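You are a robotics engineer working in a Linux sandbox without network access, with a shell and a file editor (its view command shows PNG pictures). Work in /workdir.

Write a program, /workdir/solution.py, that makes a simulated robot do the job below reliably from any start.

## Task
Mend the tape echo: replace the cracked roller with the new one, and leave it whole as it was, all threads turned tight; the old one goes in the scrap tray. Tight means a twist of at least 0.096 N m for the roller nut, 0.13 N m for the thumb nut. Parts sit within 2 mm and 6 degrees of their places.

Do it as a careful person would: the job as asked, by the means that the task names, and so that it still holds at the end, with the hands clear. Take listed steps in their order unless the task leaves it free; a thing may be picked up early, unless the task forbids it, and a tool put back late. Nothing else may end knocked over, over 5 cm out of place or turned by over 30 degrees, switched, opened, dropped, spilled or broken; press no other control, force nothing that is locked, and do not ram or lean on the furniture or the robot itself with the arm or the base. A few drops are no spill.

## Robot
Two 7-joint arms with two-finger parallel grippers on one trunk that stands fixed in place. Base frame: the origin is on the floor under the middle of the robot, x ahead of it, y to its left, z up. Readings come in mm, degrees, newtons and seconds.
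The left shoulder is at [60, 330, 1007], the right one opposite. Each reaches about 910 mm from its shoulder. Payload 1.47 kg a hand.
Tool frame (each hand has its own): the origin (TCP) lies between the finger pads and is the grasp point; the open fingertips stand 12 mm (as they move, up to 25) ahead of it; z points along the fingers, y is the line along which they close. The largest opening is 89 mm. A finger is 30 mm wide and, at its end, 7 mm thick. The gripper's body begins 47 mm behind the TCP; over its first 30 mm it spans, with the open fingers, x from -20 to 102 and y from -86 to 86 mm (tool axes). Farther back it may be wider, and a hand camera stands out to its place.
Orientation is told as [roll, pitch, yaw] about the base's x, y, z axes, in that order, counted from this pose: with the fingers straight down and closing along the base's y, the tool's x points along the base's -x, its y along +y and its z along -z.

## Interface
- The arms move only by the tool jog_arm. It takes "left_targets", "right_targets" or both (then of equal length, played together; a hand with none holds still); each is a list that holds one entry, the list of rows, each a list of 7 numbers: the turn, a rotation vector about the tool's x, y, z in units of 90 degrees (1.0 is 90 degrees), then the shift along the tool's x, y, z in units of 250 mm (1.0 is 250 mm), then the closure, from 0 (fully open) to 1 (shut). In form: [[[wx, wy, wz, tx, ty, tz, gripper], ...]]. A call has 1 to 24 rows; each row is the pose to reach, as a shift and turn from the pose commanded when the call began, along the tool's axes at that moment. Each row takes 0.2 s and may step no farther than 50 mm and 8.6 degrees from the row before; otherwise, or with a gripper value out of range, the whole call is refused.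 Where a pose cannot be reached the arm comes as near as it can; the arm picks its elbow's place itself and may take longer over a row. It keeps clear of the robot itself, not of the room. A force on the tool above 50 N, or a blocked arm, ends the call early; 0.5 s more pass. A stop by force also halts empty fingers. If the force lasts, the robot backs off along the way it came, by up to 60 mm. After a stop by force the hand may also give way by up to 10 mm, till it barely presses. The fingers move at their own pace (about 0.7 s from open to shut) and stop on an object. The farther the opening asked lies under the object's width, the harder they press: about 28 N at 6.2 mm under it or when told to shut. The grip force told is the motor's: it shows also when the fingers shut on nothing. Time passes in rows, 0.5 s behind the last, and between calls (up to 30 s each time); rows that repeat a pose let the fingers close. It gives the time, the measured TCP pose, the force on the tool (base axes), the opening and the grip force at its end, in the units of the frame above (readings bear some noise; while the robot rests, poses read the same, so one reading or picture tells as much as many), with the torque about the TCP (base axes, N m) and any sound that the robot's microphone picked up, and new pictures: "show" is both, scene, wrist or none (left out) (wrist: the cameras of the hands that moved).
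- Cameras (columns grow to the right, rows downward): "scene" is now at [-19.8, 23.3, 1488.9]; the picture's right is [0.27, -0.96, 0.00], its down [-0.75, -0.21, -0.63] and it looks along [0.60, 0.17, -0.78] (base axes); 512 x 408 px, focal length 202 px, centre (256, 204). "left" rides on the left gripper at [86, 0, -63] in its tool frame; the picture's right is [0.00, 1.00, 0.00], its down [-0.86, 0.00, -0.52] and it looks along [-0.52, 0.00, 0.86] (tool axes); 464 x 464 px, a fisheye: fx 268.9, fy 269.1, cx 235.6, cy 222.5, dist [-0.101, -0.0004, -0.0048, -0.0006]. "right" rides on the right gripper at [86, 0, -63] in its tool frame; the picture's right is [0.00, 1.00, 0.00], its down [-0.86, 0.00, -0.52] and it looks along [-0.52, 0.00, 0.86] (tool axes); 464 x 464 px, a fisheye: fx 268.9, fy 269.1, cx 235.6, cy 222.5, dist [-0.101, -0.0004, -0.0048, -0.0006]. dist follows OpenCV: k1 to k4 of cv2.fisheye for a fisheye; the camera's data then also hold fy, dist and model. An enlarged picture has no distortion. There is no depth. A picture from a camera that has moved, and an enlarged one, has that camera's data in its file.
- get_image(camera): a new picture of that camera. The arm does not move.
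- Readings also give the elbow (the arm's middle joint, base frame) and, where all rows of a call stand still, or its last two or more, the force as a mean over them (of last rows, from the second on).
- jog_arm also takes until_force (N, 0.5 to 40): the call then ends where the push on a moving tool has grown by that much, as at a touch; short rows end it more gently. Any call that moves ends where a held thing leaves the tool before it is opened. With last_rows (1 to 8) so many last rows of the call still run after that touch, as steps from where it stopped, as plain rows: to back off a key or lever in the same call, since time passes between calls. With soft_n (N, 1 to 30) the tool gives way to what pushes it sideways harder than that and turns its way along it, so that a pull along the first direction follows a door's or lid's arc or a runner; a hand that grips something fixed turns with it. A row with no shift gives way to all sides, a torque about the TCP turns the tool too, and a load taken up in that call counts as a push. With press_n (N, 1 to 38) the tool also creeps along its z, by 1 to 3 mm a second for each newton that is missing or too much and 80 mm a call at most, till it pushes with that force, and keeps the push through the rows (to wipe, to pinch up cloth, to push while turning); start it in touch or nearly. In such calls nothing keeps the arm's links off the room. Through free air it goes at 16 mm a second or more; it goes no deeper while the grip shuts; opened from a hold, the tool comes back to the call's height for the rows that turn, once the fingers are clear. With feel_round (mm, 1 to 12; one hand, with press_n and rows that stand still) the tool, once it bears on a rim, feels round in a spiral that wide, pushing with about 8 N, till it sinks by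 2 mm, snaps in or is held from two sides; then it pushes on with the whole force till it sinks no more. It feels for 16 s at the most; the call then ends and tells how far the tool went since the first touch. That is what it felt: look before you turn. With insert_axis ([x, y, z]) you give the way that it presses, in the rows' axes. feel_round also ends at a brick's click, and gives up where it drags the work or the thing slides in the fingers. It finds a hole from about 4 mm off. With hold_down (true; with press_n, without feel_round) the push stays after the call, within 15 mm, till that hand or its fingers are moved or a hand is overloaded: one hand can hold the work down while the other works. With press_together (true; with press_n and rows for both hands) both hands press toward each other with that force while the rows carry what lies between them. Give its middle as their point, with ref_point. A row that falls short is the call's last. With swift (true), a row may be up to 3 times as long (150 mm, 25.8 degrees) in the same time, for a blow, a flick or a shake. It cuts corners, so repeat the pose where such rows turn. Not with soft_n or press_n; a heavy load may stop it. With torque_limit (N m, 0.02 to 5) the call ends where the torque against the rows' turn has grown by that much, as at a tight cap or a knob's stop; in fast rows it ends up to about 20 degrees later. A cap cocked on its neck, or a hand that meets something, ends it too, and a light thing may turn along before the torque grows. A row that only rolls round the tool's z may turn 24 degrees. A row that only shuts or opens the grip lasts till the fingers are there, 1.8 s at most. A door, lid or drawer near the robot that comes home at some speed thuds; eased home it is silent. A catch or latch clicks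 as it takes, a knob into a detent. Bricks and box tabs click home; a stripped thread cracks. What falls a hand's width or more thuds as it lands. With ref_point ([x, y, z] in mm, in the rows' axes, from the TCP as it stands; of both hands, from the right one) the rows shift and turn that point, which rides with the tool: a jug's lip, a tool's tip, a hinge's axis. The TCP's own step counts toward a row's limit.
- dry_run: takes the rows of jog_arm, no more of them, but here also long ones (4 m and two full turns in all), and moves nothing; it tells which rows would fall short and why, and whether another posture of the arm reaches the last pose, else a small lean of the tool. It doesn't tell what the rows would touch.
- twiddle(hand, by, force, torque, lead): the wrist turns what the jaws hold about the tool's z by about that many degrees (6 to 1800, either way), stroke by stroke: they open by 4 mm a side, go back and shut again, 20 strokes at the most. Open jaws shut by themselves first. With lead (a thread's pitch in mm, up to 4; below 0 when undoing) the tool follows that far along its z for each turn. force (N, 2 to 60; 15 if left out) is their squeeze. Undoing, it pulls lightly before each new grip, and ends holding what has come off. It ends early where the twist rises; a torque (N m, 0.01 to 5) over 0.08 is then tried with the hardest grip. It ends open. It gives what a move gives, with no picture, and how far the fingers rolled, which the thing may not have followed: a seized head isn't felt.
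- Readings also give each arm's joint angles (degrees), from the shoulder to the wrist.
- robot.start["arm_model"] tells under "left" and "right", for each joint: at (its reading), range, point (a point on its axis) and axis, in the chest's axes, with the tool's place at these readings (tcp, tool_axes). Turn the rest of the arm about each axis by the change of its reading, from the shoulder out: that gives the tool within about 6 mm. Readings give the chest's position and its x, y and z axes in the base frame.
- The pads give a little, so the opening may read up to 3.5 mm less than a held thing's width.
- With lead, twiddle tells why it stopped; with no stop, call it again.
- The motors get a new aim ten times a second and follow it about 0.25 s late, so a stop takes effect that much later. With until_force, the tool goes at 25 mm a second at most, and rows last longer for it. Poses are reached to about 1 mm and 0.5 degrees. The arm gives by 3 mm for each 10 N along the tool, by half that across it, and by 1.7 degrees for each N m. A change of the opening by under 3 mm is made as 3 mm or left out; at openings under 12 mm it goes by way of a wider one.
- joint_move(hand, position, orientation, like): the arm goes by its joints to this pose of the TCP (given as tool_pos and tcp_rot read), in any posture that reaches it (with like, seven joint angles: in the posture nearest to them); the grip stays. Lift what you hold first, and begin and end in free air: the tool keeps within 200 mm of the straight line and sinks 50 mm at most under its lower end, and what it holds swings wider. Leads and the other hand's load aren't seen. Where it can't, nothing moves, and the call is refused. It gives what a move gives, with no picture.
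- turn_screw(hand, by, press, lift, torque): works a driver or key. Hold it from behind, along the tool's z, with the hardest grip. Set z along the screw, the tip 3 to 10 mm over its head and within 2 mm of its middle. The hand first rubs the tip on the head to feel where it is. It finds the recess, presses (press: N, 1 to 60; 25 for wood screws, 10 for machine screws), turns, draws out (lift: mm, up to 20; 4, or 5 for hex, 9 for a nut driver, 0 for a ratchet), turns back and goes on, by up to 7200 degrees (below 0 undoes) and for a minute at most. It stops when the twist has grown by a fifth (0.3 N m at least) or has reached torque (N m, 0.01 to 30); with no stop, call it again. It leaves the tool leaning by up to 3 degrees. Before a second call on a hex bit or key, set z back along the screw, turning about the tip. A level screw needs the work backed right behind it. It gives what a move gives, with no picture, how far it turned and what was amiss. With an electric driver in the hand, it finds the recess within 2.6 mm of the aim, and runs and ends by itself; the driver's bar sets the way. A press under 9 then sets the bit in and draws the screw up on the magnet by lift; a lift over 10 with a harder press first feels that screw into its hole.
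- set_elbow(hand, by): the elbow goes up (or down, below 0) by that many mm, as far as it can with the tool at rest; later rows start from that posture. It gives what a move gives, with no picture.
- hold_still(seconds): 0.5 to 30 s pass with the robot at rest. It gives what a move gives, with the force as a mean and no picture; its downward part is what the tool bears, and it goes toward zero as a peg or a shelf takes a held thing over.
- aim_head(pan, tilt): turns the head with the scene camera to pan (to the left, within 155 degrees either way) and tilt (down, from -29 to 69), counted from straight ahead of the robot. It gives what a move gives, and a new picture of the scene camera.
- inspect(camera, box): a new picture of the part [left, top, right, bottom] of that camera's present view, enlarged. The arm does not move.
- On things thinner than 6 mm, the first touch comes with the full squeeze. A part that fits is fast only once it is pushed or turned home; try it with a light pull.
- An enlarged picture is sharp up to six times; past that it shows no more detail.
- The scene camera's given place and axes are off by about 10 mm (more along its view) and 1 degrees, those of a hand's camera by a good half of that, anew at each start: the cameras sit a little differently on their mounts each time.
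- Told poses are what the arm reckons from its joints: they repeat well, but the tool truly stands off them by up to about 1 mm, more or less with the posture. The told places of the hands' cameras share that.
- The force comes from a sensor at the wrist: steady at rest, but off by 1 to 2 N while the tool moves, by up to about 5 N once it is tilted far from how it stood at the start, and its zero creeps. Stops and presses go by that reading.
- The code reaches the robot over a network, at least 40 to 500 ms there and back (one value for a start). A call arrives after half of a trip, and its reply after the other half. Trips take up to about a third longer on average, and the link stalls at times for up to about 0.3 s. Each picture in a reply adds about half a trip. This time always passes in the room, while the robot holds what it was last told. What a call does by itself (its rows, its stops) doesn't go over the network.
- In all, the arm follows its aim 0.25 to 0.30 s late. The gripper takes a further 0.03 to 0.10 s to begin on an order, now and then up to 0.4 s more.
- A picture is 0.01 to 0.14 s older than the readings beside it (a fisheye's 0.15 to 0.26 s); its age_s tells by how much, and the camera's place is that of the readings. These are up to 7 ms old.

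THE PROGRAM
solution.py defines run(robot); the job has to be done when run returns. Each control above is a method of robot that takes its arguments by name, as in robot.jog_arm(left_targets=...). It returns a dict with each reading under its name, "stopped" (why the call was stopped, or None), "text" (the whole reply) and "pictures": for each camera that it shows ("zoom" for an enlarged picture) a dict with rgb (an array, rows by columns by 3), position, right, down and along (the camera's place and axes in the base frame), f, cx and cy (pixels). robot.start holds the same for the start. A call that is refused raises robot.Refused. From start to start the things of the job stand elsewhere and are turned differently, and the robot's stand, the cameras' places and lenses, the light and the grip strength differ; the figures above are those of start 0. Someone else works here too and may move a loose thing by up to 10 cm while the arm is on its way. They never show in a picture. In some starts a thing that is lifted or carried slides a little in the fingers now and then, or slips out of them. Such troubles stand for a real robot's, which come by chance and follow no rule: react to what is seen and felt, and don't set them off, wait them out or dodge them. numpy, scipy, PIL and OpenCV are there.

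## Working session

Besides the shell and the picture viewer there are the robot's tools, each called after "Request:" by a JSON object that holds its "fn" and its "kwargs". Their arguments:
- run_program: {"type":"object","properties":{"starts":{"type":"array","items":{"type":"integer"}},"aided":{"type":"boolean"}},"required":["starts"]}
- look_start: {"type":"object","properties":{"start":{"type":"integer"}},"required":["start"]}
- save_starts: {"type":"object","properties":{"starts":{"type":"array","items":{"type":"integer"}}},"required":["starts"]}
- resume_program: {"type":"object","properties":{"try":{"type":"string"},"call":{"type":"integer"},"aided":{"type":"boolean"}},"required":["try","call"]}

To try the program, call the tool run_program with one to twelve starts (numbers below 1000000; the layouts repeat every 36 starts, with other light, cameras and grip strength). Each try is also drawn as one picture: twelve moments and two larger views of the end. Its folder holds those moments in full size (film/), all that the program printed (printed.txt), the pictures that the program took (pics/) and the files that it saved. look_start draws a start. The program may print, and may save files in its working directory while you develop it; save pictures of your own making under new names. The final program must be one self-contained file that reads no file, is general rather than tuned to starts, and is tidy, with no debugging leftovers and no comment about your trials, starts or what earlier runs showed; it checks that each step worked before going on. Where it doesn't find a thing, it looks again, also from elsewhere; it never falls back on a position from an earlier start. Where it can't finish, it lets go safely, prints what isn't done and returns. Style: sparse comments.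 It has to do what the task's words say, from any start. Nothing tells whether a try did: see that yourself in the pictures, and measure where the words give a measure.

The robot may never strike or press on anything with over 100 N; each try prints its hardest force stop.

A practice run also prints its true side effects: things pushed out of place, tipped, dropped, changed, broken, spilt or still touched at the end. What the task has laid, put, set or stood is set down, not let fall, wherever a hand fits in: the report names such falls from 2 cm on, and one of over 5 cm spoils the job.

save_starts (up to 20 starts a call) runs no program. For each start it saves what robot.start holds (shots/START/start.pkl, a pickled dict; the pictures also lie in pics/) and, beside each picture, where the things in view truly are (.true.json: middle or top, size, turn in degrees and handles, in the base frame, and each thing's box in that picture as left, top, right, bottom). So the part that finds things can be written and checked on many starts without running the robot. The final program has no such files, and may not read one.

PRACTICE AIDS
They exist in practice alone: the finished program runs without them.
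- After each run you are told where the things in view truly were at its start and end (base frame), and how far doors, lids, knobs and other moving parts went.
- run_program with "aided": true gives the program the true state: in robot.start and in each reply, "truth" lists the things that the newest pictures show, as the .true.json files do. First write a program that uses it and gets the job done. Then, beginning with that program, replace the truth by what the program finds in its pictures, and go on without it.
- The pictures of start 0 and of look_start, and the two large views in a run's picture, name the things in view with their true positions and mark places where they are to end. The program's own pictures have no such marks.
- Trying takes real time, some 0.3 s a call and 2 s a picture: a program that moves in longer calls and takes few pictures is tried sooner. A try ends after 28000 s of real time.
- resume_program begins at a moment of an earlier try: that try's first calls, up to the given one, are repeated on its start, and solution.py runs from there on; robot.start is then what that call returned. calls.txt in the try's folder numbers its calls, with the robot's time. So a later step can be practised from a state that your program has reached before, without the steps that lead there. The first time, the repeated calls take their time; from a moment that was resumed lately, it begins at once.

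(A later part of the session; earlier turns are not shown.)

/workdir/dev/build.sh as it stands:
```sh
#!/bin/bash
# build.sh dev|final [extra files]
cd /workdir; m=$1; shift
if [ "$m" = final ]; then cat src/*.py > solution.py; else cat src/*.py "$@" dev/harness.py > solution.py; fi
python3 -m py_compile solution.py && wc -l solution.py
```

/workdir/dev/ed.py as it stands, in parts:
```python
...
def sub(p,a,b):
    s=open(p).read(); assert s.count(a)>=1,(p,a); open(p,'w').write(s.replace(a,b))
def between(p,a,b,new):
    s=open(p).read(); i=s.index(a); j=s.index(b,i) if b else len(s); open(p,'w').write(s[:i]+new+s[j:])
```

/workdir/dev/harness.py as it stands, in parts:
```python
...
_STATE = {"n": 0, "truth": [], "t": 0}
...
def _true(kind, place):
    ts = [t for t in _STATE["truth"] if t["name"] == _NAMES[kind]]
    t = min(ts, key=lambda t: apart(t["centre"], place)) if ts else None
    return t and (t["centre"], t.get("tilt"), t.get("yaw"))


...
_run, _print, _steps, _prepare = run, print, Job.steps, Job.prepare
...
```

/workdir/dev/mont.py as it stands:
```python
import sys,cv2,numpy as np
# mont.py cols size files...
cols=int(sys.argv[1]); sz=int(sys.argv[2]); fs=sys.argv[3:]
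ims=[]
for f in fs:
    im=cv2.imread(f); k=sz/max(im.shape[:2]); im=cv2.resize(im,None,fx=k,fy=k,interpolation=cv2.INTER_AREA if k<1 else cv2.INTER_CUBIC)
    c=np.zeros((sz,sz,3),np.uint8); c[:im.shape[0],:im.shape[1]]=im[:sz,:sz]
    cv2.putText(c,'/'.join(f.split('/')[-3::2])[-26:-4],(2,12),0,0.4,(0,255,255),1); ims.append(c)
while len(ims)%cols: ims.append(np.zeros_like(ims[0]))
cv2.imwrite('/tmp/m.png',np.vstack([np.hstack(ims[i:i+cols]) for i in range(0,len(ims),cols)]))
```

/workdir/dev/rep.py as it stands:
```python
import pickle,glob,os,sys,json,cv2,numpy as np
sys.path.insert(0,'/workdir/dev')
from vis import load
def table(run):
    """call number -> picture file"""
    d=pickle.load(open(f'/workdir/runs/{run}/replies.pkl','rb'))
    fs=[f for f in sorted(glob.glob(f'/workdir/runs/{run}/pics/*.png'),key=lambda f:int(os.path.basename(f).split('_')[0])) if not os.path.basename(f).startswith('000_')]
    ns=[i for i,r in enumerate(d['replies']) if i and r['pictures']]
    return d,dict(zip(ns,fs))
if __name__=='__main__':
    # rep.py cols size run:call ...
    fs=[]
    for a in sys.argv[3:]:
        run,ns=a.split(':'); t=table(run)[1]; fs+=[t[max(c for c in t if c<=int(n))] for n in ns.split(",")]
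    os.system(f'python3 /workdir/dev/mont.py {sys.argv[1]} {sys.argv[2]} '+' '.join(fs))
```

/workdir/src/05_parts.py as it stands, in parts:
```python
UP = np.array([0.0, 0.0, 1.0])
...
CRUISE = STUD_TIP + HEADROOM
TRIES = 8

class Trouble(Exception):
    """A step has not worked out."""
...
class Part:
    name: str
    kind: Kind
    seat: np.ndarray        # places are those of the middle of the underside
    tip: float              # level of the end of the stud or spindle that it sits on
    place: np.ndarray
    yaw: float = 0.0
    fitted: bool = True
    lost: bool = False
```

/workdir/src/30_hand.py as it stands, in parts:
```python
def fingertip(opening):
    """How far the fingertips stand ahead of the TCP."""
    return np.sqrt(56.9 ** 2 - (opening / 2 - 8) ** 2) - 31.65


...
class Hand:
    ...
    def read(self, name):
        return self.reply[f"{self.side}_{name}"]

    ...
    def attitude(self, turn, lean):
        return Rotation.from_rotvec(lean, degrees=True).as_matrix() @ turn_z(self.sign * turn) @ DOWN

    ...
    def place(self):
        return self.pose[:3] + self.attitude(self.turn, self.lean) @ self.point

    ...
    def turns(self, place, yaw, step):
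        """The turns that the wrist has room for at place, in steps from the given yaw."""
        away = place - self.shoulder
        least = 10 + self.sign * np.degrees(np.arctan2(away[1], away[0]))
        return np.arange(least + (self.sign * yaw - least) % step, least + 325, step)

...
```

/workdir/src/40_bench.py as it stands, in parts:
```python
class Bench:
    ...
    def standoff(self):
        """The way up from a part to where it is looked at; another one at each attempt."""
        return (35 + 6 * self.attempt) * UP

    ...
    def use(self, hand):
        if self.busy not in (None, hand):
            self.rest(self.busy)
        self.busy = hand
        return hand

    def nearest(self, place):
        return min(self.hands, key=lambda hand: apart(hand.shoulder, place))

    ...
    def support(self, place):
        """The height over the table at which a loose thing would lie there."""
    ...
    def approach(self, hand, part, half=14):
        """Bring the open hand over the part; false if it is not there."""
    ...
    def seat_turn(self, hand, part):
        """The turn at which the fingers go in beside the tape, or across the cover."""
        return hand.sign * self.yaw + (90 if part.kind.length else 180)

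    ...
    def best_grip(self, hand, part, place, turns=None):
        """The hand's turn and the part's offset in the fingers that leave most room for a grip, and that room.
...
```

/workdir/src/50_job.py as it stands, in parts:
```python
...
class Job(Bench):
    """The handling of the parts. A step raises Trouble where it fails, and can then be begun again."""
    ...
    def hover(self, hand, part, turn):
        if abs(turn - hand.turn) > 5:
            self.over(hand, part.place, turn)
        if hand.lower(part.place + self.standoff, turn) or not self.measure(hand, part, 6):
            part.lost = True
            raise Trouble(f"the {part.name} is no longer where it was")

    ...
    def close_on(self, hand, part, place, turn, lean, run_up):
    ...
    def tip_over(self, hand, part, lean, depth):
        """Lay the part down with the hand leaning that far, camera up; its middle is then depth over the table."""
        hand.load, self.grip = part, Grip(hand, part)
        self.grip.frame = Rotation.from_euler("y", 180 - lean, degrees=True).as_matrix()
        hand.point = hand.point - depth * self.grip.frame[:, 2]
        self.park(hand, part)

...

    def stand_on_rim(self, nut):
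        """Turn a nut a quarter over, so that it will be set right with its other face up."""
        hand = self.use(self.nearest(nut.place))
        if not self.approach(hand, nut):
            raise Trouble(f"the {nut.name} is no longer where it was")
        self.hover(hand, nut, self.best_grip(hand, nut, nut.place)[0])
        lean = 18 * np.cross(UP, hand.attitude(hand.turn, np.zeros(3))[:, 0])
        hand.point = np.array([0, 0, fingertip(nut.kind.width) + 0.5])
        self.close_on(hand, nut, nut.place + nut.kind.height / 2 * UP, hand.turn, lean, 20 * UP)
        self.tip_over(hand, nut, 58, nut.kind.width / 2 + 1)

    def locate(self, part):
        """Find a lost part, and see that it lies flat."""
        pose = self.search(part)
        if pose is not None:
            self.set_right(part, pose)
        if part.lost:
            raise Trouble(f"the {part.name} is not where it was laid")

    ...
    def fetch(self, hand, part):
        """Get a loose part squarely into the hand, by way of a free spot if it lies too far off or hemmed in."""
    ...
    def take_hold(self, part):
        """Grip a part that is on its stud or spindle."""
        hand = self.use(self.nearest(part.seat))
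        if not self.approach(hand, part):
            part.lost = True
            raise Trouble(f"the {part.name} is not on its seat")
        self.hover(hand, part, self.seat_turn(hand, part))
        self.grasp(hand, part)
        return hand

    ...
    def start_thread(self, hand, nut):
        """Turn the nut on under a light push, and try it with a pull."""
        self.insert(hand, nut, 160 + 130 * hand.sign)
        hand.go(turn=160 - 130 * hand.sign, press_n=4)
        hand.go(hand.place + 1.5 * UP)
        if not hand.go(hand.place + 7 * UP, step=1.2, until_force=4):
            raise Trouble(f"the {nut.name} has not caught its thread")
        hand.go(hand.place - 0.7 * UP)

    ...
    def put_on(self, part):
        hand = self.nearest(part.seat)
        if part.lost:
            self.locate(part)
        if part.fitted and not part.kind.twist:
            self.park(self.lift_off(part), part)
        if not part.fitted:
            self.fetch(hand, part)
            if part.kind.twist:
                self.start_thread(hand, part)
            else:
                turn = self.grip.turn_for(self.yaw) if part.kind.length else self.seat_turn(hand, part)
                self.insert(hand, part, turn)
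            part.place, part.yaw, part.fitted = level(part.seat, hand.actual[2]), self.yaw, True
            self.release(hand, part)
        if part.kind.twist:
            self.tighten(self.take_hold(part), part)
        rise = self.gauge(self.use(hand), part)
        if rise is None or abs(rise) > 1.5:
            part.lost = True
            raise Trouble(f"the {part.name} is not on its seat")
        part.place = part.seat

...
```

```bash
cd /workdir; cp -r src old/src_022; cat > /tmp/e.py <<'EOF'
exec(open('/workdir/dev/ed.py').read())
sub(P, '''    lost: bool = False
''', '''    lost: bool = False
    misses: int = 0         # how often a nut has not caught its thread with this face up
''')
sub(P, "TRIES = 8", "TRIES = 12")
sub(B, "return (35 + 6 * self.attempt) * UP", "return (35 + 6 * (self.attempt % 5)) * UP")
between(J, "    def stand_on_rim(", "    def locate(", '''    def turn_over(self, nut):
        """Stand a nut on its rim, and set it right from there with its other face up."""
        hand = self.use(self.nearest(nut.place))
        self.find_again(hand, nut)
        self.hover(hand, nut, self.best_grip(hand, nut, nut.place, hand.turns(nut.place, self.yaw, 10)[:6])[0])
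        lean = 18 * np.cross(UP, hand.attitude(hand.turn, np.zeros(3))[:, 0])
        hand.point = np.array([0, 0, fingertip(nut.kind.width) + 0.5])
        self.close_on(hand, nut, nut.place + nut.kind.height / 2 * UP, hand.turn, lean, 20 * UP)
        nut.misses = 0
        self.tip_over(hand, nut, 58, nut.kind.width / 2 + 1)
        self.locate(nut)

    def find_again(self, hand, part):
        """Bring the open hand over a part where it was last seen."""
        if not self.approach(hand, part):
            part.lost = True
            raise Trouble(f"the {part.name} is no longer where it was")

''')
sub(J, '''        if not self.approach(hand, part):
            part.lost = True
            raise Trouble(f"the {part.name} is not on its seat")
        self.hover(hand, part, self.seat_turn(hand, part))''', '''        self.find_again(hand, part)
        self.hover(hand, part, self.seat_turn(hand, part))''')
sub(J, '''until_force=4):
            raise Trouble(f"the {nut.name} has not caught its thread")''', '''until_force=4):
            nut.misses += 1
            raise Trouble(f"the {nut.name} has not caught its thread")''')
sub(J, '''        if not part.fitted:
            self.fetch(hand, part)
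            if part.kind.twist:''', '''        if not part.fitted:
            if part.misses > 1 and self.support(part.place) == 0:
                self.turn_over(part)
            self.fetch(hand, part)
            if part.kind.twist:''')
EOF
cat dev/ed.py; python3 /tmp/e.py; grep -n "turn_over\|find_again\|misses" src/*.py
```

```text
P,V,F,H,B,J=['/workdir/src/'+n for n in ('05_parts.py','10_view.py','20_find.py','30_hand.py','40_bench.py','50_job.py')]
def sub(p,a,b):
    s=open(p).read(); assert s.count(a)>=1,(p,a); open(p,'w').write(s.replace(a,b))
def between(p,a,b,new):
    s=open(p).read(); i=s.index(a); j=s.index(b,i) if b else len(s); open(p,'w').write(s[:i]+new+s[j:])
src/05_parts.py:110:    misses: int = 0         # how often a nut has not caught its thread with this face up
src/50_job.py:186:    def turn_over(self, nut):
src/50_job.py:189:        self.find_again(hand, nut)
src/50_job.py:194:        nut.misses = 0
src/50_job.py:198:    def find_again(self, hand, part):
src/50_job.py:278:        self.find_again(hand, part)
src/50_job.py:370:            nut.misses += 1
src/50_job.py:389:            if part.misses > 1 and self.support(part.place) == 0:
src/50_job.py:390:                self.turn_over(part)
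```

```bash
cd /workdir; cat > dev/flip2.py <<'EOF'

_MAX_TROUBLES = 30
_steps0 = Job.steps
def _steps_flip(job):
    def flip(nut):
        if nut.lost: job.locate(nut)
        if _STATE.get("flipped") is nut: return
        _STATE["flipped"] = nut
        job.turn_over(nut)
        _print("flipped", _STATE["n"], nut.name, _true(nut.kind, nut.place)[1])
    p = job.parts
    s = _steps0(job)
    k = int(abs(job.parts[-1].place[0] * 1000)) % 3
    return s[:6] + [("flip", flip, p[(0, 1, 3)[k]])] + s[6:]
Job.steps = _steps_flip
EOF
dev/build.sh dev dev/flip2.py
```

```text
1606 solution.py
```

Request:
{"fn": "run_program", "kwargs": {"starts": [36,37,39,40,42,43,44,45,46,48,49,50], "aided": true}}

```text
start 36: the program ran to its end; ended at 1084 s after 301 calls; force stops 0; side effects: none; picture: runs/023_start36/film.png
truly, at the start (base frame, mm): new roller middle [567.0, -128.0, 747.0], turned 37.0 degrees; head cover middle [640.0, 80.0, 831.0], turned -90.0 degrees; thumb nut middle [640.0, 155.0, 845.0], turned -90.0 degrees; thumb nut middle [640.0, 5.0, 845.0], turned -90.0 degrees; echo scrap top [655.0, 360.0, 744.0], turned -90.0 degrees; tape echo middle [679.0, 80.0, 793.0], turned -90.0 degrees
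truly, at the end (base frame, mm): 
#301 t1083 Traceback (most recent call last):
  File "solution.py", line 1599, in run
    _run(proxy)
    ~~~~^^^^^^^
  File "solution.py", line 1394, in run
    job.persist(step, part)
    ~~~~~~~~~~~^^^^^^^^^^^^
  File "solution.py", line 1046, in persist
    return step(*arguments)
  File "solution.py", line 1557, in f
    return step(part)
  File "solution.py", line 1414, in flip
    _print("flipped", _STATE["n"], nut.name, _true(nut.kind, nut.place)[1])
                                             ~~~~~~~~~~~~~~~~~~~~~~~~~~^^^
TypeError: 'NoneType' object is not subscriptable

calls 301 sim 1082.8 real 1573

start 37: the program ran to its end; ended at 1980 s after 655 calls; force stops 0; side effects: none; picture: runs/023_start37/film.png
truly, at the start (base frame, mm): new roller middle [634.0, -318.0, 747.0], turned -104.0 degrees; head cover middle [640.0, -70.0, 831.0], turned -90.0 degrees; thumb nut middle [640.0, 5.0, 845.0], turned -90.0 degrees; thumb nut middle [640.0, -145.0, 845.0], turned -90.0 degrees; echo scrap top [655.0, 210.0, 744.0], turned -90.0 degrees; scrap tray middle [655.0, 210.0, 752.0], turned -90.0 degrees; tape echo middle [679.0, -70.0, 793.0], turned -90.0 degrees
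truly, at the end (base frame, mm): head cover middle [640.0, -70.0, 831.0], turned -90.0 degrees; thumb nut middle [640.0, 5.0, 845.0], turned 5.0 degrees; thumb nut middle [640.0, -145.0, 845.0], turned -126.0 degrees; cracked roller middle [655.0, 209.0, 751.0], turned 120.0 degrees; echo scrap top [655.0, 210.0, 744.0], turned -90.0 degrees; scrap tray middle [655.0, 210.0, 752.0], turned -90.0 degrees; tape echo middle [680.0, -70.0, 793.0], turned -90.0 degrees
flipped 322 roller nut 180
#395 t1163 Trouble: the roller nut has not caught its thread.
#430 t1225 Trouble: the roller nut has not caught its thread.
#655 t1980 The roller is replaced and the echo is closed.
calls 655 sim 1979.6 real 2898

start 39: the program ran to its end; ended at 1031 s after 334 calls; force stops 0; side effects: none; picture: runs/023_start39/film.png
truly, at the start (base frame, mm): new roller middle [640.0, -259.0, 747.0], turned -54.0 degrees; head cover middle [640.0, -70.0, 831.0], turned -90.0 degrees; thumb nut middle [640.0, 5.0, 845.0], turned -90.0 degrees; thumb nut middle [640.0, -145.0, 845.0], turned -90.0 degrees; echo scrap top [655.0, 210.0, 744.0], turned -90.0 degrees; scrap tray middle [655.0, 210.0, 752.0], turned -90.0 degrees
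truly, at the end (base frame, mm): 
#334 t1030 Traceback (most recent call last):
  File "solution.py", line 1599, in run
    _run(proxy)
    ~~~~^^^^^^^
  File "solution.py", line 1394, in run
    job.persist(step, part)
    ~~~~~~~~~~~^^^^^^^^^^^^
  File "solution.py", line 1046, in persist
    return step(*arguments)
  File "solution.py", line 1557, in f
    return step(part)
  File "solution.py", line 1414, in flip
    _print("flipped", _STATE["n"], nut.name, _true(nut.kind, nut.place)[1])
                                             ~~~~~~~~~~~~~~~~~~~~~~~~~~^^^
TypeError: 'NoneType' object is not subscriptable

calls 334 sim 1030.4 real 1509

start 40: the program ran to its end; ended at 2061 s after 761 calls; force stops 0; side effects: none; picture: runs/023_start40/film.png
truly, at the start (base frame, mm): new roller middle [648.0, -199.0, 747.0], turned -9.0 degrees; head cover middle [640.0, 30.0, 831.0], turned -90.0 degrees; thumb nut middle [640.0, 105.0, 845.0], turned -90.0 degrees; thumb nut middle [640.0, -45.0, 845.0], turned -90.0 degrees; echo scrap top [655.0, 310.0, 744.0], turned -90.0 degrees; tape echo middle [679.0, 30.0, 793.0], turned -90.0 degrees; scrap tray middle [655.0, 310.0, 752.0], turned -90.0 degrees
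truly, at the end (base frame, mm): head cover middle [640.0, 29.0, 831.0], turned -91.0 degrees; thumb nut middle [640.0, 105.0, 845.0], turned 16.0 degrees; thumb nut middle [640.0, -45.0, 845.0], turned -154.0 degrees; cracked roller middle [652.0, 309.0, 751.0], turned 120.0 degrees; echo scrap top [655.0, 310.0, 744.0], turned -90.0 degrees; scrap tray middle [655.0, 310.0, 752.0], turned -90.0 degrees; tape echo middle [680.0, 30.0, 793.0], turned -90.0 degrees
flipped 297 right thumb nut 180
#364 t1078 Trouble: the spacer collar has slipped out of the fingers.
#385 t1107 Trouble: the spacer collar is no longer where it was.
#463 t1226 Trouble: the roller nut has slipped out of the fingers.
#565 t1505 Trouble: the right thumb nut has not caught its thread.
#600 t1560 Trouble: the right thumb nut has not caught its thread.
#761 t2060 The roller is replaced and the echo is closed.
calls 761 sim 2060.5 real 2958

start 42: the program ran to its end; ended at 2098 s after 713 calls; force stops 0; side effects: none; picture: runs/023_start42/film.png
truly, at the start (base frame, mm): new roller middle [800.0, -291.0, 747.0], turned -176.0 degrees; head cover middle [640.0, -20.0, 831.0], turned -90.0 degrees; thumb nut middle [640.0, 55.0, 845.0], turned -90.0 degrees; thumb nut middle [640.0, -95.0, 845.0], turned -90.0 degrees; echo scrap top [655.0, 260.0, 744.0], turned -90.0 degrees; scrap tray middle [655.0, 260.0, 752.0], turned -90.0 degrees; tape echo middle [679.0, -20.0, 793.0], turned -90.0 degrees
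truly, at the end (base frame, mm): head cover middle [641.0, -20.0, 831.0], turned -90.0 degrees; thumb nut middle [640.0, 55.0, 845.0], turned -9.0 degrees; thumb nut middle [640.0, -95.0, 845.0], turned -139.0 degrees; cracked roller middle [653.0, 261.0, 751.0], turned 103.0 degrees; echo scrap top [655.0, 260.0, 744.0], turned -90.0 degrees; scrap tray middle [655.0, 260.0, 752.0], turned -90.0 degrees; tape echo middle [680.0, -20.0, 793.0], turned -90.0 degrees
#240 t922 Trouble: the cracked roller is no longer where it was.
flipped 334 left thumb nut 180
#540 t1677 Trouble: the left thumb nut has not caught its thread.
#565 t1717 Trouble: the left thumb nut has slipped out of the fingers.
#601 t1780 Trouble: the left thumb nut has not caught its thread.
#713 t2098 The roller is replaced and the echo is closed.
calls 713 sim 2097.6 real 3014

start 43: the program ran to its end; ended at 1070 s after 317 calls; force stops 0; side effects: none; picture: runs/023_start43/film.png
truly, at the start (base frame, mm): new roller middle [530.0, -260.0, 747.0], turned 117.0 degrees; head cover middle [640.0, -70.0, 831.0], turned -90.0 degrees; thumb nut middle [640.0, 5.0, 845.0], turned -90.0 degrees; thumb nut middle [640.0, -145.0, 845.0], turned -90.0 degrees; echo scrap top [655.0, 210.0, 744.0], turned -90.0 degrees; scrap tray middle [655.0, 210.0, 752.0], turned -90.0 degrees
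truly, at the end (base frame, mm): 
#317 t1069 Traceback (most recent call last):
  File "solution.py", line 1599, in run
    _run(proxy)
    ~~~~^^^^^^^
  File "solution.py", line 1394, in run
    job.persist(step, part)
    ~~~~~~~~~~~^^^^^^^^^^^^
  File "solution.py", line 1046, in persist
    return step(*arguments)
  File "solution.py", line 1557, in f
    return step(part)
  File "solution.py", line 1414, in flip
    _print("flipped", _STATE["n"], nut.name, _true(nut.kind, nut.place)[1])
                                             ~~~~~~~~~~~~~~~~~~~~~~~~~~^^^
TypeError: 'NoneType' object is not subscriptable

calls 317 sim 1068.8 real 1543

start 44: the program ran to its end; ended at 2007 s after 684 calls; force stops 0; side effects: none; picture: runs/023_start44/film.png
truly, at the start (base frame, mm): new roller middle [571.0, -97.0, 747.0], turned -32.0 degrees; head cover middle [690.0, 80.0, 831.0], turned -90.0 degrees; thumb nut middle [690.0, 155.0, 845.0], turned -90.0 degrees; thumb nut middle [690.0, 5.0, 845.0], turned -90.0 degrees; echo scrap top [705.0, 360.0, 744.0], turned -90.0 degrees
truly, at the end (base frame, mm): new roller middle [690.0, 55.0, 807.0], turned 108.0 degrees; head cover middle [690.0, 81.0, 831.0], turned -91.0 degrees; thumb nut middle [690.0, 155.0, 845.0], turned 11.0 degrees; thumb nut middle [690.0, 5.0, 845.0], turned 2.0 degrees; cracked roller middle [708.0, 359.0, 751.0], turned 120.0 degrees; echo scrap top [705.0, 360.0, 744.0], turned -90.0 degrees; scrap tray middle [705.0, 360.0, 752.0], turned -90.0 degrees; tape echo middle [729.0, 80.0, 793.0], turned -90.0 degrees
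flipped 296 right thumb nut 180
#346 t1090 Trouble: the spacer collar is not on its seat.
#491 t1445 Trouble: the right thumb nut has not caught its thread.
#527 t1510 Trouble: the right thumb nut has not caught its thread.
#684 t2007 The roller is replaced and the echo is closed.
calls 684 sim 2006.8 real 2846

start 45: the program ran to its end; ended at 2502 s after 898 calls; force stops 0; side effects: none; picture: runs/023_start45/film.png
truly, at the start (base frame, mm): new roller middle [683.0, -323.0, 747.0], turned -63.0 degrees; head cover middle [640.0, -20.0, 831.0], turned -90.0 degrees; thumb nut middle [640.0, 55.0, 845.0], turned -90.0 degrees; thumb nut middle [640.0, -95.0, 845.0], turned -90.0 degrees; echo scrap top [655.0, 260.0, 744.0], turned -90.0 degrees; tape echo middle [679.0, -20.0, 793.0], turned -90.0 degrees
truly, at the end (base frame, mm): head cover middle [640.0, -20.0, 831.0], turned -91.0 degrees; thumb nut middle [640.0, 55.0, 845.0], turned 115.0 degrees; thumb nut middle [640.0, -95.0, 845.0], turned 73.0 degrees; cracked roller middle [658.0, 260.0, 751.0], turned 120.0 degrees; echo scrap top [655.0, 260.0, 744.0], turned -90.0 degrees; scrap tray middle [655.0, 260.0, 752.0], turned -90.0 degrees; tape echo middle [680.0, -20.0, 793.0], turned -90.0 degrees
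#73 t136 Trouble: the fingers may have touched down beside a thumb nut.
#308 t1062 Trouble: the scrap tray is nowhere to be seen.
#357 t1138 Trouble: the scrap tray is nowhere to be seen.
#406 t1215 Trouble: the scrap tray is nowhere to be seen.
#454 t1289 Trouble: the scrap tray is nowhere to be seen.
flipped 548 right thumb nut 180
#610 t1579 Trouble: the fingers have missed the roller nut.
#710 t1897 Trouble: the right thumb nut has not caught its thread.
#743 t1962 Trouble: the right thumb nut has not caught its thread.
#898 t2501 The roller is replaced and the echo is closed.
calls 898 sim 2501.3 real 3302

start 46: the program ran to its end; ended at 1979 s after 655 calls; force stops 0; side effects: none; picture: runs/023_start46/film.png
truly, at the start (base frame, mm): new roller middle [650.0, -259.0, 747.0], turned -112.0 degrees; head cover middle [690.0, -70.0, 831.0], turned -90.0 degrees; thumb nut middle [690.0, 5.0, 845.0], turned -90.0 degrees; thumb nut middle [690.0, -145.0, 845.0], turned -90.0 degrees; cracked roller middle [690.0, -95.0, 807.0], turned -90.0 degrees; echo scrap top [705.0, 210.0, 744.0], turned -90.0 degrees; scrap tray middle [705.0, 210.0, 752.0], turned -90.0 degrees
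truly, at the end (base frame, mm): new roller middle [690.0, -95.0, 807.0], turned -23.0 degrees; head cover middle [691.0, -69.0, 831.0], turned -90.0 degrees; thumb nut middle [690.0, 5.0, 845.0], turned 6.0 degrees; thumb nut middle [690.0, -145.0, 845.0], turned -115.0 degrees; cracked roller middle [709.0, 209.0, 751.0], turned 120.0 degrees; echo scrap top [705.0, 210.0, 744.0], turned -90.0 degrees; scrap tray middle [705.0, 210.0, 752.0], turned -90.0 degrees; tape echo middle [730.0, -70.0, 793.0], turned -90.0 degrees
flipped 325 right thumb nut 180
#464 t1416 Trouble: the right thumb nut has not caught its thread.
#499 t1478 Trouble: the right thumb nut has not caught its thread.
#655 t1979 The roller is replaced and the echo is closed.
calls 655 sim 1978.7 real 2848

start 48: the program ran to its end; ended at 6052 s after 622 calls; force stops 0; side effects: none; picture: runs/023_start48/film.png
truly, at the start (base frame, mm): new roller middle [641.0, -292.0, 747.0], turned 70.0 degrees; head cover middle [640.0, -70.0, 831.0], turned -90.0 degrees; thumb nut middle [640.0, 5.0, 845.0], turned -90.0 degrees; thumb nut middle [640.0, -145.0, 845.0], turned -90.0 degrees; echo scrap top [655.0, 210.0, 744.0], turned -90.0 degrees; scrap tray middle [655.0, 210.0, 752.0], turned -90.0 degrees; tape echo middle [679.0, -70.0, 793.0], turned -90.0 degrees
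truly, at the end (base frame, mm): new roller middle [640.0, -95.0, 807.0], turned 56.0 degrees; spacer collar middle [640.0, -95.0, 818.0], turned 90.0 degrees; head cover middle [581.0, -455.0, 747.0], turned -90.0 degrees; roller nut middle [640.0, -95.0, 827.0], turned -81.0 degrees; thumb nut middle [544.0, 135.0, 746.0], turned 71.0 degrees; thumb nut middle [550.0, -289.0, 746.0], turned -118.0 degrees; cracked roller middle [655.0, 199.0, 751.0], turned 120.0 degrees; echo scrap top [655.0, 210.0, 744.0], turned -90.0 degrees; scrap tray middle [655.0, 210.0, 752.0], turned -90.0 degrees; tape echo middle [679.0, -70.0, 793.0], turned -90.0 degrees
flipped 324 roller nut 180
#416 t1514 Trouble: the roller nut does not come tight.
#435 t1928 Trouble: the roller nut does not come tight.
#454 t2342 Trouble: the roller nut does not come tight.
#471 t2750 Trouble: the roller nut does not come tight.
#490 t3167 Trouble: the roller nut does not come tight.
#509 t3583 Trouble: the roller nut does not come tight.
#526 t3995 Trouble: the roller nut does not come tight.
#545 t4411 Trouble: the roller nut does not come tight.
#564 t4830 Trouble: the roller nut does not come tight.
#581 t5224 Trouble: the roller nut does not come tight.
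#600 t5638 Trouble: the roller nut does not come tight.
#619 t6046 Trouble: the roller nut does not come tight.
#621 t6048 Stopped: the roller nut does not come tight. Not done: fitting the roller nut, fitting the head cover, fitting the right thumb nut, fitting the left thumb nut.
calls 622 sim 6052.1 real 9086

start 49: the program ran to its end; ended at 1000 s after 308 calls; force stops 0; side effects: none; picture: runs/023_start49/film.png
truly, at the start (base frame, mm): new roller middle [641.0, -235.0, 747.0], turned 68.0 degrees; head cover middle [690.0, 30.0, 831.0], turned -90.0 degrees; thumb nut middle [690.0, 105.0, 845.0], turned -90.0 degrees; thumb nut middle [690.0, -45.0, 845.0], turned -90.0 degrees; cracked roller middle [690.0, 5.0, 807.0], turned -90.0 degrees; echo scrap top [705.0, 310.0, 744.0], turned -90.0 degrees
truly, at the end (base frame, mm): 
#308 t999 Traceback (most recent call last):
  File "solution.py", line 1599, in run
    _run(proxy)
    ~~~~^^^^^^^
  File "solution.py", line 1394, in run
    job.persist(step, part)
    ~~~~~~~~~~~^^^^^^^^^^^^
  File "solution.py", line 1046, in persist
    return step(*arguments)
  File "solution.py", line 1557, in f
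    return step(part)
  File "solution.py", line 1414, in flip
    _print("flipped", _STATE["n"], nut.name, _true(nut.kind, nut.place)[1])
                                             ~~~~~~~~~~~~~~~~~~~~~~~~~~^^^
TypeError: 'NoneType' object is not subscriptable

calls 308 sim 999.4 real 1497

start 50: the program ran to its end; ended at 1770 s after 489 calls; force stops 0; side effects: none; picture: runs/023_start50/film.png
truly, at the start (base frame, mm): new roller middle [554.0, -268.0, 747.0], turned -137.0 degrees; head cover middle [640.0, 80.0, 831.0], turned -90.0 degrees; thumb nut middle [640.0, 155.0, 845.0], turned -90.0 degrees; thumb nut middle [640.0, 5.0, 845.0], turned -90.0 degrees; echo scrap top [655.0, 360.0, 744.0], turned -90.0 degrees; tape echo middle [679.0, 80.0, 793.0], turned -90.0 degrees; scrap tray middle [655.0, 360.0, 752.0], turned -90.0 degrees
truly, at the end (base frame, mm): head cover middle [641.0, 80.0, 831.0], turned -90.0 degrees; thumb nut middle [640.0, 155.0, 845.0], turned -118.0 degrees; thumb nut middle [640.0, 5.0, 845.0], turned 6.0 degrees; cracked roller middle [658.0, 351.0, 751.0], turned 120.0 degrees; echo scrap top [655.0, 360.0, 744.0], turned -90.0 degrees; scrap tray middle [655.0, 360.0, 752.0], turned -90.0 degrees; tape echo middle [680.0, 80.0, 793.0], turned -90.0 degrees
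#252 t974 Trouble: the left thumb nut is no longer where it was.
#489 t1770 The roller is replaced and the echo is closed.
calls 489 sim 1769.5 real 2680
```

```bash
cd /workdir; cat dev/lg.py; python3 dev/lg.py 023_start48 372 420 200
```

```text
import sys,re
# lg.py run from to [width]
run,a,b=sys.argv[1],int(sys.argv[2]),int(sys.argv[3]); w=int(sys.argv[4]) if len(sys.argv)>4 else 200
n=0
for l in open(f'/workdir/runs/{run}/log.txt'):
    m=re.match(r'(\d+) ',l)
    if m: n=int(m.group(1))
    if a<=n<=b and not re.search(r'inspect|settle hold_still',l):
        l=re.sub(r'np\.float64\(([-\d.]+?\.\d{1,2})\d*\)',r'\1',l); l=l.replace('array(','').replace('])',']').replace(', ',' ')
        l=re.sub(r' +',' ',l); l=re.sub(r'^(\d+ t\d+ )\S*?([^/ ]+/[^/ ]+) ',r'\1\2 ',l); l=re.sub(r' el [-\d.]+','',l)
        print(l.rstrip()[:w])
 find_rise spacer collar [640.24 -94.73 814.19] -> -0.14 scores [0.02] swell -0.03 share 0.42 | true ([640.0 -95.0 818.0] 0 -90.0)
 == put_on ['spacer collar'] None
374 t1057 rise/go r p [639.7 -94.9 892.9] [0.2 0.1 -179.8] F [-0.4 0.7 0.4] Mz -0.01 op 26.0 0.0 j7 19.7
375 t1058 approach/fingers r p [639.7 -94.6 892.9] [0.3 0.1 -179.7] F [0.0 0.3 0.2] Mz -0.02 op 30.0 0.1 j7 19.7
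376 t1063 over/go r p [675.2 -373.8 893.5] [-0.1 -0.2 -39.8] F [0.1 0.6 -0.4] Mz 0.0 op 30.0 0.1 j7 -139.6
 sight roller nut [ 674.86 -375.01 740.19] -> ([-1.94 0.72 0. ] 0.05) scores [0.92 0.06 0.05] swell 0.24 share 0.50 | true ([674.0 -375.0 745.0] 180 91.0)
379 t1068 hover/go r {'until_force': 12} p [672.7 -373.5 803.0] [-0.2 -0.2 -40.0] F [0.4 0.5 -0.2] Mz 0.0 op 30.0 0.1 j7 -138.1
 sight roller nut [ 672.92 -374.29 740.19] -> ([-0.21 -0.03 0. ] 0.05) scores [0.92 -2.0 -2.0] swell 0.12 share 0.59 | true ([674.0 -375.0 745.0] 180 91.0)
382 t1071 close_on/go r {'until_force': 12} p [672.3 -374.1 780.4] [0.2 0.1 -40.0] F [0.1 0.4 0.0] Mz 0.0 op 30.0 0.1 j7 -138.2
383 t1072 close_on/go r {'until_force': 8} p [672.6 -373.2 767.6] [0.2 0.1 -39.9] F [0.4 0.8 0.3] Mz -0.01 op 30.0 0.0 j7 -139.0
384 t1073 close_on/fingers r p [672.9 -374.1 767.5] [0.2 0.1 -40.0] F [0.4 0.5 -0.1] Mz -0.01 op 20.8 28.2 j7 -139.0
 sight roller nut [ 672.71 -374.32 740.19] -> ([-0.12 0.26 0. ] 0.05) scores [0.7 0.39 -2.0] swell 0.01 share 0.53 | true ([674.0 -375.0 745.0] 180 91.0)
 find_lie roller nut [ 672.59 -374.06 740.19] -> None scores [0.03] swell 0.12 share 0.25 | true ([674.0 -375.0 745.0] 180 91.0)
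 == note_grip ['roller nut'] None ([ 0.28 -0.19 27.31],)
387 t1076 pick/go r p [673.0 -374.1 782.5] [0.2 0.1 -40.0] F [0.0 0.8 -0.3] Mz -0.01 op 20.8 28.2 j7 -139.1
388 t1080 insert/carry r p [641.1 -95.2 885.3] [0.0 -0.1 -29.9] F [0.2 0.9 -0.7] Mz -0.01 op 20.8 28.1 j7 -120.9
 == check [] None ([ 0.28 -0.19 27.31] [ 0.22 -0.01 0. ])
389 t1082 insert/go r {'until_force': 4} p [640.3 -95.1 861.1] [-0.1 0.0 -30.0] F [0.4 0.7 -0.5] Mz -0.01 op 20.8 28.4 j7 -120.4
391 t1084 insert/go r {'until_force': 4} p [640.7 -94.7 856.6] [-0.1 0.0 -30.0] F [0.1 0.5 0.4] Mz 0.0 op 20.8 27.8 j7 -120.3
 > stopped in row 6 (right hand): touch
392 t1089 insert/go r {'press_n': 6 'feel_round': 3} p [638.2 -93.5 849.0] [-0.3 -0.6 -29.9] F [1.1 0.1 0.8] Mz -0.01 op 20.8 28.0 j7 -119.5
 > the right tool went since the first touch: [-2.8 1.1 -7.5]
 > stopped in row 3 (right hand): it sank and bears again or is held from two sides; the commanded pose is now the measured one
393 t1093 start_thread/go r {'press_n': 4} p [640.5 -94.3 848.9] [0.5 0.6 -164.2] F [4.7 0.3 3.2] Mz 0.01 op 20.8 27.3 j7 4.8
394 t1097 start_thread/go r {'press_n': 4} p [639.6 -94.7 848.6] [-0.1 0.1 69.7] F [1.0 -0.9 3.5] Mz 0.0 op 20.0 28.2 j7 121.3
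395 t1098 start_thread/go r p [639.6 -94.7 848.6] [-0.1 0.1 69.7] F [1.4 -0.6 2.8] Mz 0.0 op 20.0 28.4 j7 121.4
396 t1099 start_thread/go r {'until_force': 4} p [639.2 -95.0 849.1] [-0.1 0.1 69.9] F [2.5 -0.7 0.4] Mz -0.01 op 20.0 28.3 j7 121.3
 > stopped in row 4 (right hand): touch
397 t1100 start_thread/go r p [639.2 -95.0 849.1] [-0.1 0.1 69.9] F [2.5 -0.9 1.5] Mz -0.01 op 20.0 27.7 j7 121.2
398 t1101 release/fingers r p [638.2 -93.8 847.8] [0.0 -0.4 69.9] F [0.2 0.6 -0.5] Mz 0.0 op 30.4 0.0 j7 121.0
399 t1102 release/go r p [637.8 -94.2 883.7] [0.0 -0.4 69.9] F [0.5 0.6 0.1] Mz -0.01 op 30.4 0.0 j7 121.9
400 t1103 rise/go r p [638.1 -93.7 892.5] [0.1 -0.3 69.9] F [0.1 0.3 -0.3] Mz -0.02 op 30.4 0.2 j7 122.1
401 t1104 approach/fingers r p [638.2 -93.6 893.0] [0.0 -0.4 69.9] F [-0.1 0.5 -0.4] Mz -0.01 op 30.4 0.0 j7 122.1
402 t1107 over/go r p [638.6 -93.6 892.7] [0.1 -0.1 -179.7] F [0.1 0.4 -0.2] Mz -0.01 op 30.4 0.1 j7 19.5
 sight roller nut [640.24 -94.73 821.79] -> ([-0.57 0.06 0. ] 0.05) scores [0.83 0.37 0.36] swell -0.04 share 0.74 | true ([639.0 -95.0 827.0] 178 -148.0)
405 t1109 hover/go r {'until_force': 12} p [639.6 -95.0 884.4] [-0.4 0.0 -179.9] F [0.3 0.6 -0.2] Mz 0.0 op 30.4 0.1 j7 19.1
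 sight roller nut [639.67 -94.67 821.79] -> ([ 0.24 -0.12 0. ] 0.05) scores [0.8 0.32 -2.0] swell -0.04 share 0.77 | true ([639.0 -95.0 827.0] 178 -148.0)
408 t1112 close_on/go r {'until_force': 12} p [639.7 -94.8 861.6] [-0.4 -0.1 -179.9] F [0.2 0.8 0.0] Mz 0.0 op 30.4 0.1 j7 19.0
409 t1114 close_on/go r {'until_force': 8} p [640.4 -94.8 848.8] [-0.4 -0.1 -179.9] F [0.8 0.7 0.0] Mz -0.01 op 30.4 0.0 j7 18.9
410 t1115 close_on/fingers r p [640.5 -94.5 849.0] [0.1 -0.1 -179.9] F [0.4 0.5 -0.3] Mz 0.0 op 20.4 28.2 j7 19.3
411 t1175 tighten/twiddle r {'by': 1800 'force': 20 'lead': 1.0 'torque': 0.15} p [639.9 -94.7 848.0] [-0.2 0.1 29.5] F [0.2 0.2 -0.3] Mz 0.01 op 31.2 0.1 j7 162.0
 > fingers rolled: 1050.0
 > strokes: 7
412 t1243 tighten/twiddle r {'by': 1800 'force': 20 'lead': 1.0 'torque': 0.15} p [639.4 -94.8 848.1] [0.4 0.1 29.1] F [0.2 0.2 -0.7] Mz 0.02 op 31.2 0.0 j7 162.6
 > fingers rolled: 1080.0
 > strokes: 7
413 t1311 tighten/twiddle r {'by': 1800 'force': 20 'lead': 1.0 'torque': 0.15} p [639.7 -95.5 848.3] [0.2 -0.4 28.7] F [0.7 0.0 -0.4] Mz 0.0 op 31.2 0.1 j7 163.2
 > fingers rolled: 1080.0
 > strokes: 7
414 t1378 tighten/twiddle r {'by': 1800 'force': 20 'lead': 1.0 'torque': 0.15} p [640.7 -94.6 849.6] [0.2 -0.9 27.7] F [0.2 0.3 -0.4] Mz 0.01 op 31.2 0.2 j7 164.1
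 > fingers rolled: 1080.0
 > strokes: 7
415 t1446 tighten/twiddle r {'by': 1800 'force': 20 'lead': 1.0 'torque': 0.15} p [638.9 -95.2 850.6] [-0.4 -1.0 27.2] F [0.5 0.2 -0.6] Mz 0.0 op 31.2 0.1 j7 165.0
 > fingers rolled: 1080.0
 > strokes: 7
416 t1514 tighten/twiddle r {'by': 1800 'force': 20 'lead': 1.0 'torque': 0.15} p [638.7 -94.4 853.1] [-0.6 -1.7 26.5] F [0.7 -0.4 -0.4] Mz 0.0 op 31.2 0.0 j7 165.8
 > fingers rolled: 1080.0
 > strokes: 7
!! Trouble: the roller nut does not come tight.
417 t1515 rise/go r p [639.7 -94.6 893.1] [-0.1 0.1 26.6] F [0.3 0.5 -0.3] Mz 0.01 op 31.2 0.0 j7 166.6
418 t1516 approach/fingers r p [639.7 -94.5 893.4] [-0.1 0.1 26.6] F [0.2 0.5 -0.4] Mz 0.01 op 31.2 0.1 j7 166.6
419 t1519 over/go r p [639.9 -95.0 892.5] [0.2 0.0 119.7] F [0.3 0.0 -0.2] Mz 0.02 op 31.2 0.1 j7 79.4
420 t1522 over/go r p [640.4 -94.7 892.8] [0.0 -0.1 -154.7] F [0.7 -0.1 -0.2] Mz 0.03 op 31.2 0.0 j7 -0.8
```

```bash
cd /workdir; python3 dev/lg.py 023_start45 250 310 170 | cut -c1-190 | head -90
```

```text
250 t967 hover/go r {'until_force': 12} p [634.8 -44.3 866.3] [0.1 0.2 -179.8] F [0.5 -0.2 0.6] Mz 0.01 op 35.9 0.1 j7 26.6
 sight cracked roller [639.91 -43.89 800.04] -> ([ 0.31 -0.01 0. ] 0.13) scores [0.42 0.07 0.07] swell 0.06 share 0.67 | true ([640.0 -45.0 807.0] 0 -90.0)
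253 t971 close_on/go r {'until_force': 12} p [635.0 -43.7 848.7] [0.0 -0.2 -179.8] F [0.4 -0.3 0.5] Mz 0.01 op 35.9 0.1 j7 26.5
254 t973 close_on/go r {'until_force': 8} p [635.3 -43.8 831.9] [0.0 -0.2 -179.8] F [0.6 -0.3 0.4] Mz 0.01 op 35.9 0.0 j7 26.5
255 t975 close_on/fingers r p [635.2 -43.7 832.1] [0.0 -0.2 -179.8] F [0.6 -0.2 0.6] Mz 0.02 op 26.8 27.7 j7 26.5
 sight cracked roller [640.22 -43.9 800.04] -> ([-0.41 0.27 0. ] 0.13) scores [0.41 -2.0 -2.0] swell 0.04 share 0.76 | true ([640.0 -45.0 807.0] 0 -90.0)
 find_lie cracked roller [639.81 -43.64 800.04] -> [-0.01 0. -0.05 -0. -0. 0. ] scores [0.05] swell 0.04 share 0.44 | true ([640.0 -45.0 807.0] 0 -90.0)
 == note_grip ['cracked roller'] None ([ 4.72 -0.05 32.04],)
258 t980 lift_off/go r {'until_force': 15} p [634.9 -44.1 865.4] [0.0 -0.2 -179.8] F [0.5 -0.2 0.1] Mz 0.01 op 26.8 27.7 j7 26.5
 == free_spot ['cracked roller'] ([530.04 70.66 740.04] 9.93)
259 t983 set_down/carry r p [600.6 20.7 866.1] [-0.1 0.0 -98.3] F [0.4 -0.3 0.0] Mz 0.0 op 26.8 27.8 j7 -42.4
260 t987 set_down/carry r p [534.6 70.5 820.9] [0.2 -0.1 -10.1] F [0.3 0.1 0.6] Mz 0.01 op 26.8 27.7 j7 -114.9
261 t988 carry/straighten r {'by': 150} p [534.5 70.0 820.0] [0.1 -0.1 -10.2] F [0.3 -0.3 0.4] Mz 0.02 op 26.8 28.6 j7 -118.1
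 > right hand out of reach approached as far as the arm can: row 1
 find_lie cracked roller [639.81 -43.64 800.04] -> [-0. -0.1 -0.02 -0. -0. -0. ] scores [0.07] swell 0.04 share 0.56 | true ([530.0 70.0 795.0] 0 80.0)
 == check [] None ([ 4.72 -0.05 32.04] [-0.03 -0.2 0. ])
263 t991 set_down/go r {'until_force': 12} p [534.9 70.2 802.3] [0.1 -0.1 -10.2] F [0.4 -0.3 0.4] Mz 0.01 op 26.8 27.8 j7 -117.7
264 t993 set_down/go r {'until_force': 5} p [534.0 69.8 778.3] [0.1 -0.1 -10.2] F [0.6 -0.4 0.4] Mz 0.01 op 26.8 28.2 j7 -117.0
265 t995 set_down/go r {'until_force': 3} p [534.2 70.4 771.9] [0.1 -0.1 -10.2] F [0.7 -0.2 0.7] Mz 0.02 op 26.8 27.7 j7 -116.8
 > stopped in row 7 (right hand): touch
266 t996 release/fingers r p [534.2 70.4 771.9] [0.1 -0.1 -10.2] F [0.6 -0.4 0.7] Mz 0.01 op 36.5 0.2 j7 -116.8
267 t998 release/go r p [534.2 70.6 806.9] [0.1 -0.1 -10.2] F [0.4 -0.3 0.4] Mz 0.01 op 36.5 0.1 j7 -117.6
 sight cracked roller [529.61 71.24 740.04] -> ([-0.25 0.39 0. ] 0.07) scores [0.72 0.27 0.23] swell 0.09 share 0.79 | true ([529.0 70.0 747.0] 0 80.0)
 == take_off ['cracked roller'] None
270 t1002 rise/go r p [534.5 69.6 897.7] [0.1 -0.1 -10.2] F [0.2 -0.8 0.7] Mz 0.0 op 36.5 0.1 j7 -119.7
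271 t1005 rest/go r p [523.4 -333.3 1007.5] [0.2 0.1 -39.9] F [0.4 -0.1 0.7] Mz 0.01 op 36.5 0.1 j7 -141.2
272 t1006 approach/fingers l p [519.0 329.6 1007.2] [0.1 0.1 40.0] F [0.4 1.5 -0.3] Mz 0.03 op 35.9 0.1 j7 -140.4
273 t1010 over/go l p [533.7 70.4 898.0] [0.2 0.3 -9.6] F [0.4 1.8 -0.3] Mz 0.03 op 35.9 0.0 j7 -154.3
 sight cracked roller [529.36 71.62 740.04] -> ([-0.59 -1.25 0. ] 0.07) scores [0.76 0.26 0.23] swell -0.04 share 0.81 | true ([529.0 70.0 747.0] 0 80.0)
276 t1016 hover/go l {'until_force': 12} p [533.9 69.2 807.0] [0.2 -0.2 -10.0] F [0.3 1.5 -0.5] Mz 0.02 op 35.9 0.1 j7 -150.9
 sight cracked roller [528.77 70.38 740.04] -> ([ 0.01 -0.01 0. ] 0.07) scores [0.71 -2.0 -2.0] swell -0.05 share 0.86 | true ([529.0 70.0 747.0] 0 80.0)
279 t1020 close_on/go l {'until_force': 12} p [533.4 69.5 789.1] [-0.3 -0.2 -10.1] F [0.2 1.5 -0.3] Mz 0.03 op 35.9 0.0 j7 -150.6
280 t1022 close_on/go l {'until_force': 8} p [534.3 68.9 772.2] [-0.3 -0.2 -10.1] F [0.4 1.7 -0.4] Mz 0.03 op 35.9 0.1 j7 -149.8
281 t1024 close_on/fingers l p [534.3 69.0 772.4] [-0.3 -0.2 -10.1] F [0.2 1.8 -0.3] Mz 0.02 op 26.8 27.2 j7 -149.8
 sight cracked roller [528.78 70.37 740.04] -> ([ 0.07 -0.59 0. ] 0.07) scores [0.68 -2.0 -2.0] swell 0.00 share 0.78 | true ([529.0 70.0 747.0] 0 80.0)
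 find_lie cracked roller [528.85 69.77 740.04] -> [ 0.01 0. -0.04 0. 0. 0. ] scores [0.03] swell 0.03 share 0.45 | true ([529.0 70.0 747.0] 0 80.0)
 == note_grip ['cracked roller'] None ([ 5.61 -0.02 32.34],)
284 t1027 pick/go l p [534.0 69.2 787.0] [-0.3 -0.2 -10.1] F [0.5 1.7 -0.8] Mz 0.02 op 26.8 28.2 j7 -150.4
285 t1031 spot_tray/carry l p [658.1 262.3 867.0] [0.0 0.2 29.8] F [0.0 1.5 -0.7] Mz 0.02 op 26.8 28.1 j7 -138.9
287 discard/spot_tray/survey/snap get_image left
288 t1035 spot_tray/carry l p [657.0 262.9 867.1] [-0.3 -0.2 29.8] F [0.3 1.3 -0.8] Mz 0.03 op 26.8 27.4 j7 -139.0
290 discard/spot_tray/survey/snap get_image left
291 t1038 spot_tray/carry l p [603.7 263.0 867.3] [-0.1 0.0 30.3] F [0.2 1.6 -0.6] Mz 0.03 op 26.8 27.7 j7 -138.4
293 discard/spot_tray/survey/snap get_image left
294 t1042 spot_tray/carry l p [658.6 263.4 868.1] [-0.1 0.0 30.2] F [0.2 1.4 -0.4] Mz 0.02 op 26.8 28.1 j7 -138.4
296 discard/spot_tray/survey/snap get_image left
297 t1047 spot_tray/carry l p [604.8 384.1 868.2] [0.1 -0.2 30.0] F [0.1 1.6 -0.6] Mz 0.01 op 26.8 27.9 j7 -152.6
299 discard/spot_tray/survey/snap get_image left
300 t1052 spot_tray/carry l p [659.0 263.2 868.1] [0.0 0.0 30.1] F [-0.1 1.0 -0.8] Mz 0.03 op 26.8 27.9 j7 -138.9
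302 discard/spot_tray/survey/snap get_image left
303 t1056 spot_tray/carry l p [604.5 133.5 868.0] [0.1 -0.1 30.0] F [0.0 1.4 -0.6] Mz 0.03 op 26.8 28.5 j7 -124.4
305 discard/spot_tray/survey/snap get_image left
306 t1061 spot_tray/carry l p [658.9 261.7 867.6] [0.0 -0.1 30.0] F [0.2 1.0 -0.5] Mz 0.02 op 26.8 27.6 j7 -138.3
308 discard/spot_tray/survey/snap get_image left
!! Trouble: the scrap tray is nowhere to be seen.
309 t1065 recover/go l p [659.0 263.0 867.4] [0.1 -0.1 30.0] F [0.2 0.9 -0.6] Mz 0.03 op 26.8 27.6 j7 -138.4
 == free_spot ['cracked roller'] ([670.04 400.66 740.04] 40.06)
310 t1068 set_down/carry l p [673.6 404.1 806.3] [-0.3 0.0 40.2] F [0.0 1.1 -0.8] Mz 0.04 op 26.8 27.6 j7 -143.4
```

```bash
cd /workdir; python3 dev/rep.py 4 400 023_start45:287,293,299,305 023_start44:286,287,288 ; grep -n "spot_tray" runs/023_start44/log.txt | head; grep -n "spot_tray" runs/020_start47/log.txt | cut -c1-160 | head -5
```

```text
323:227 t899 f/discard/spot_tray/carry l  p [650.8, 199.0, 847.4] [0.1, -0.1, 105.1] F [-0.5, -0.2, -0.5] Mz -0.01 op 26.9 28.1 j7 -63.6 el 280.2
324:228 t902 f/discard/spot_tray/carry l  p [705.5, 361.3, 867.7] [0.2, 0.1, 30.3] F [-0.6, -0.3, -0.2] Mz -0.01 op 26.9 27.9 j7 -148.9 el 358.0
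325:229 discard/spot_tray/survey/settle hold_still 
326:230 discard/spot_tray/survey/snap get_image left
328:236 t921 spot_tray/over/rise/go l  p [634.9, 55.8, 897.8] [-0.1, 0.0, 179.9] F [-0.8, -0.4, -0.7] Mz 0.0 op 26.7 27.7 j7 26.4 el 240.9
329:237 t922 discard/spot_tray/over/go l  p [599.9, 56.0, 898.0] [-0.1, 0.0, 179.9] F [-0.5, -0.8, -0.2] Mz 0.01 op 26.7 28.1 j7 27.9 el 248.0
330:238 t926 discard/spot_tray/over/go l  p [610.6, 272.6, 897.3] [-0.2, -0.1, 30.1] F [-0.7, -0.6, -0.4] Mz 0.0 op 26.7 28.1 j7 -138.2 el 344.1
331:239 t928 discard/spot_tray/over/go l  p [656.7, 365.1, 898.4] [-0.3, -0.1, 30.3] F [-0.7, -0.3, 0.1] Mz 0.01 op 26.7 27.7 j7 -147.3 el 371.1
332:240 discard/spot_tray/survey/settle hold_still 
```

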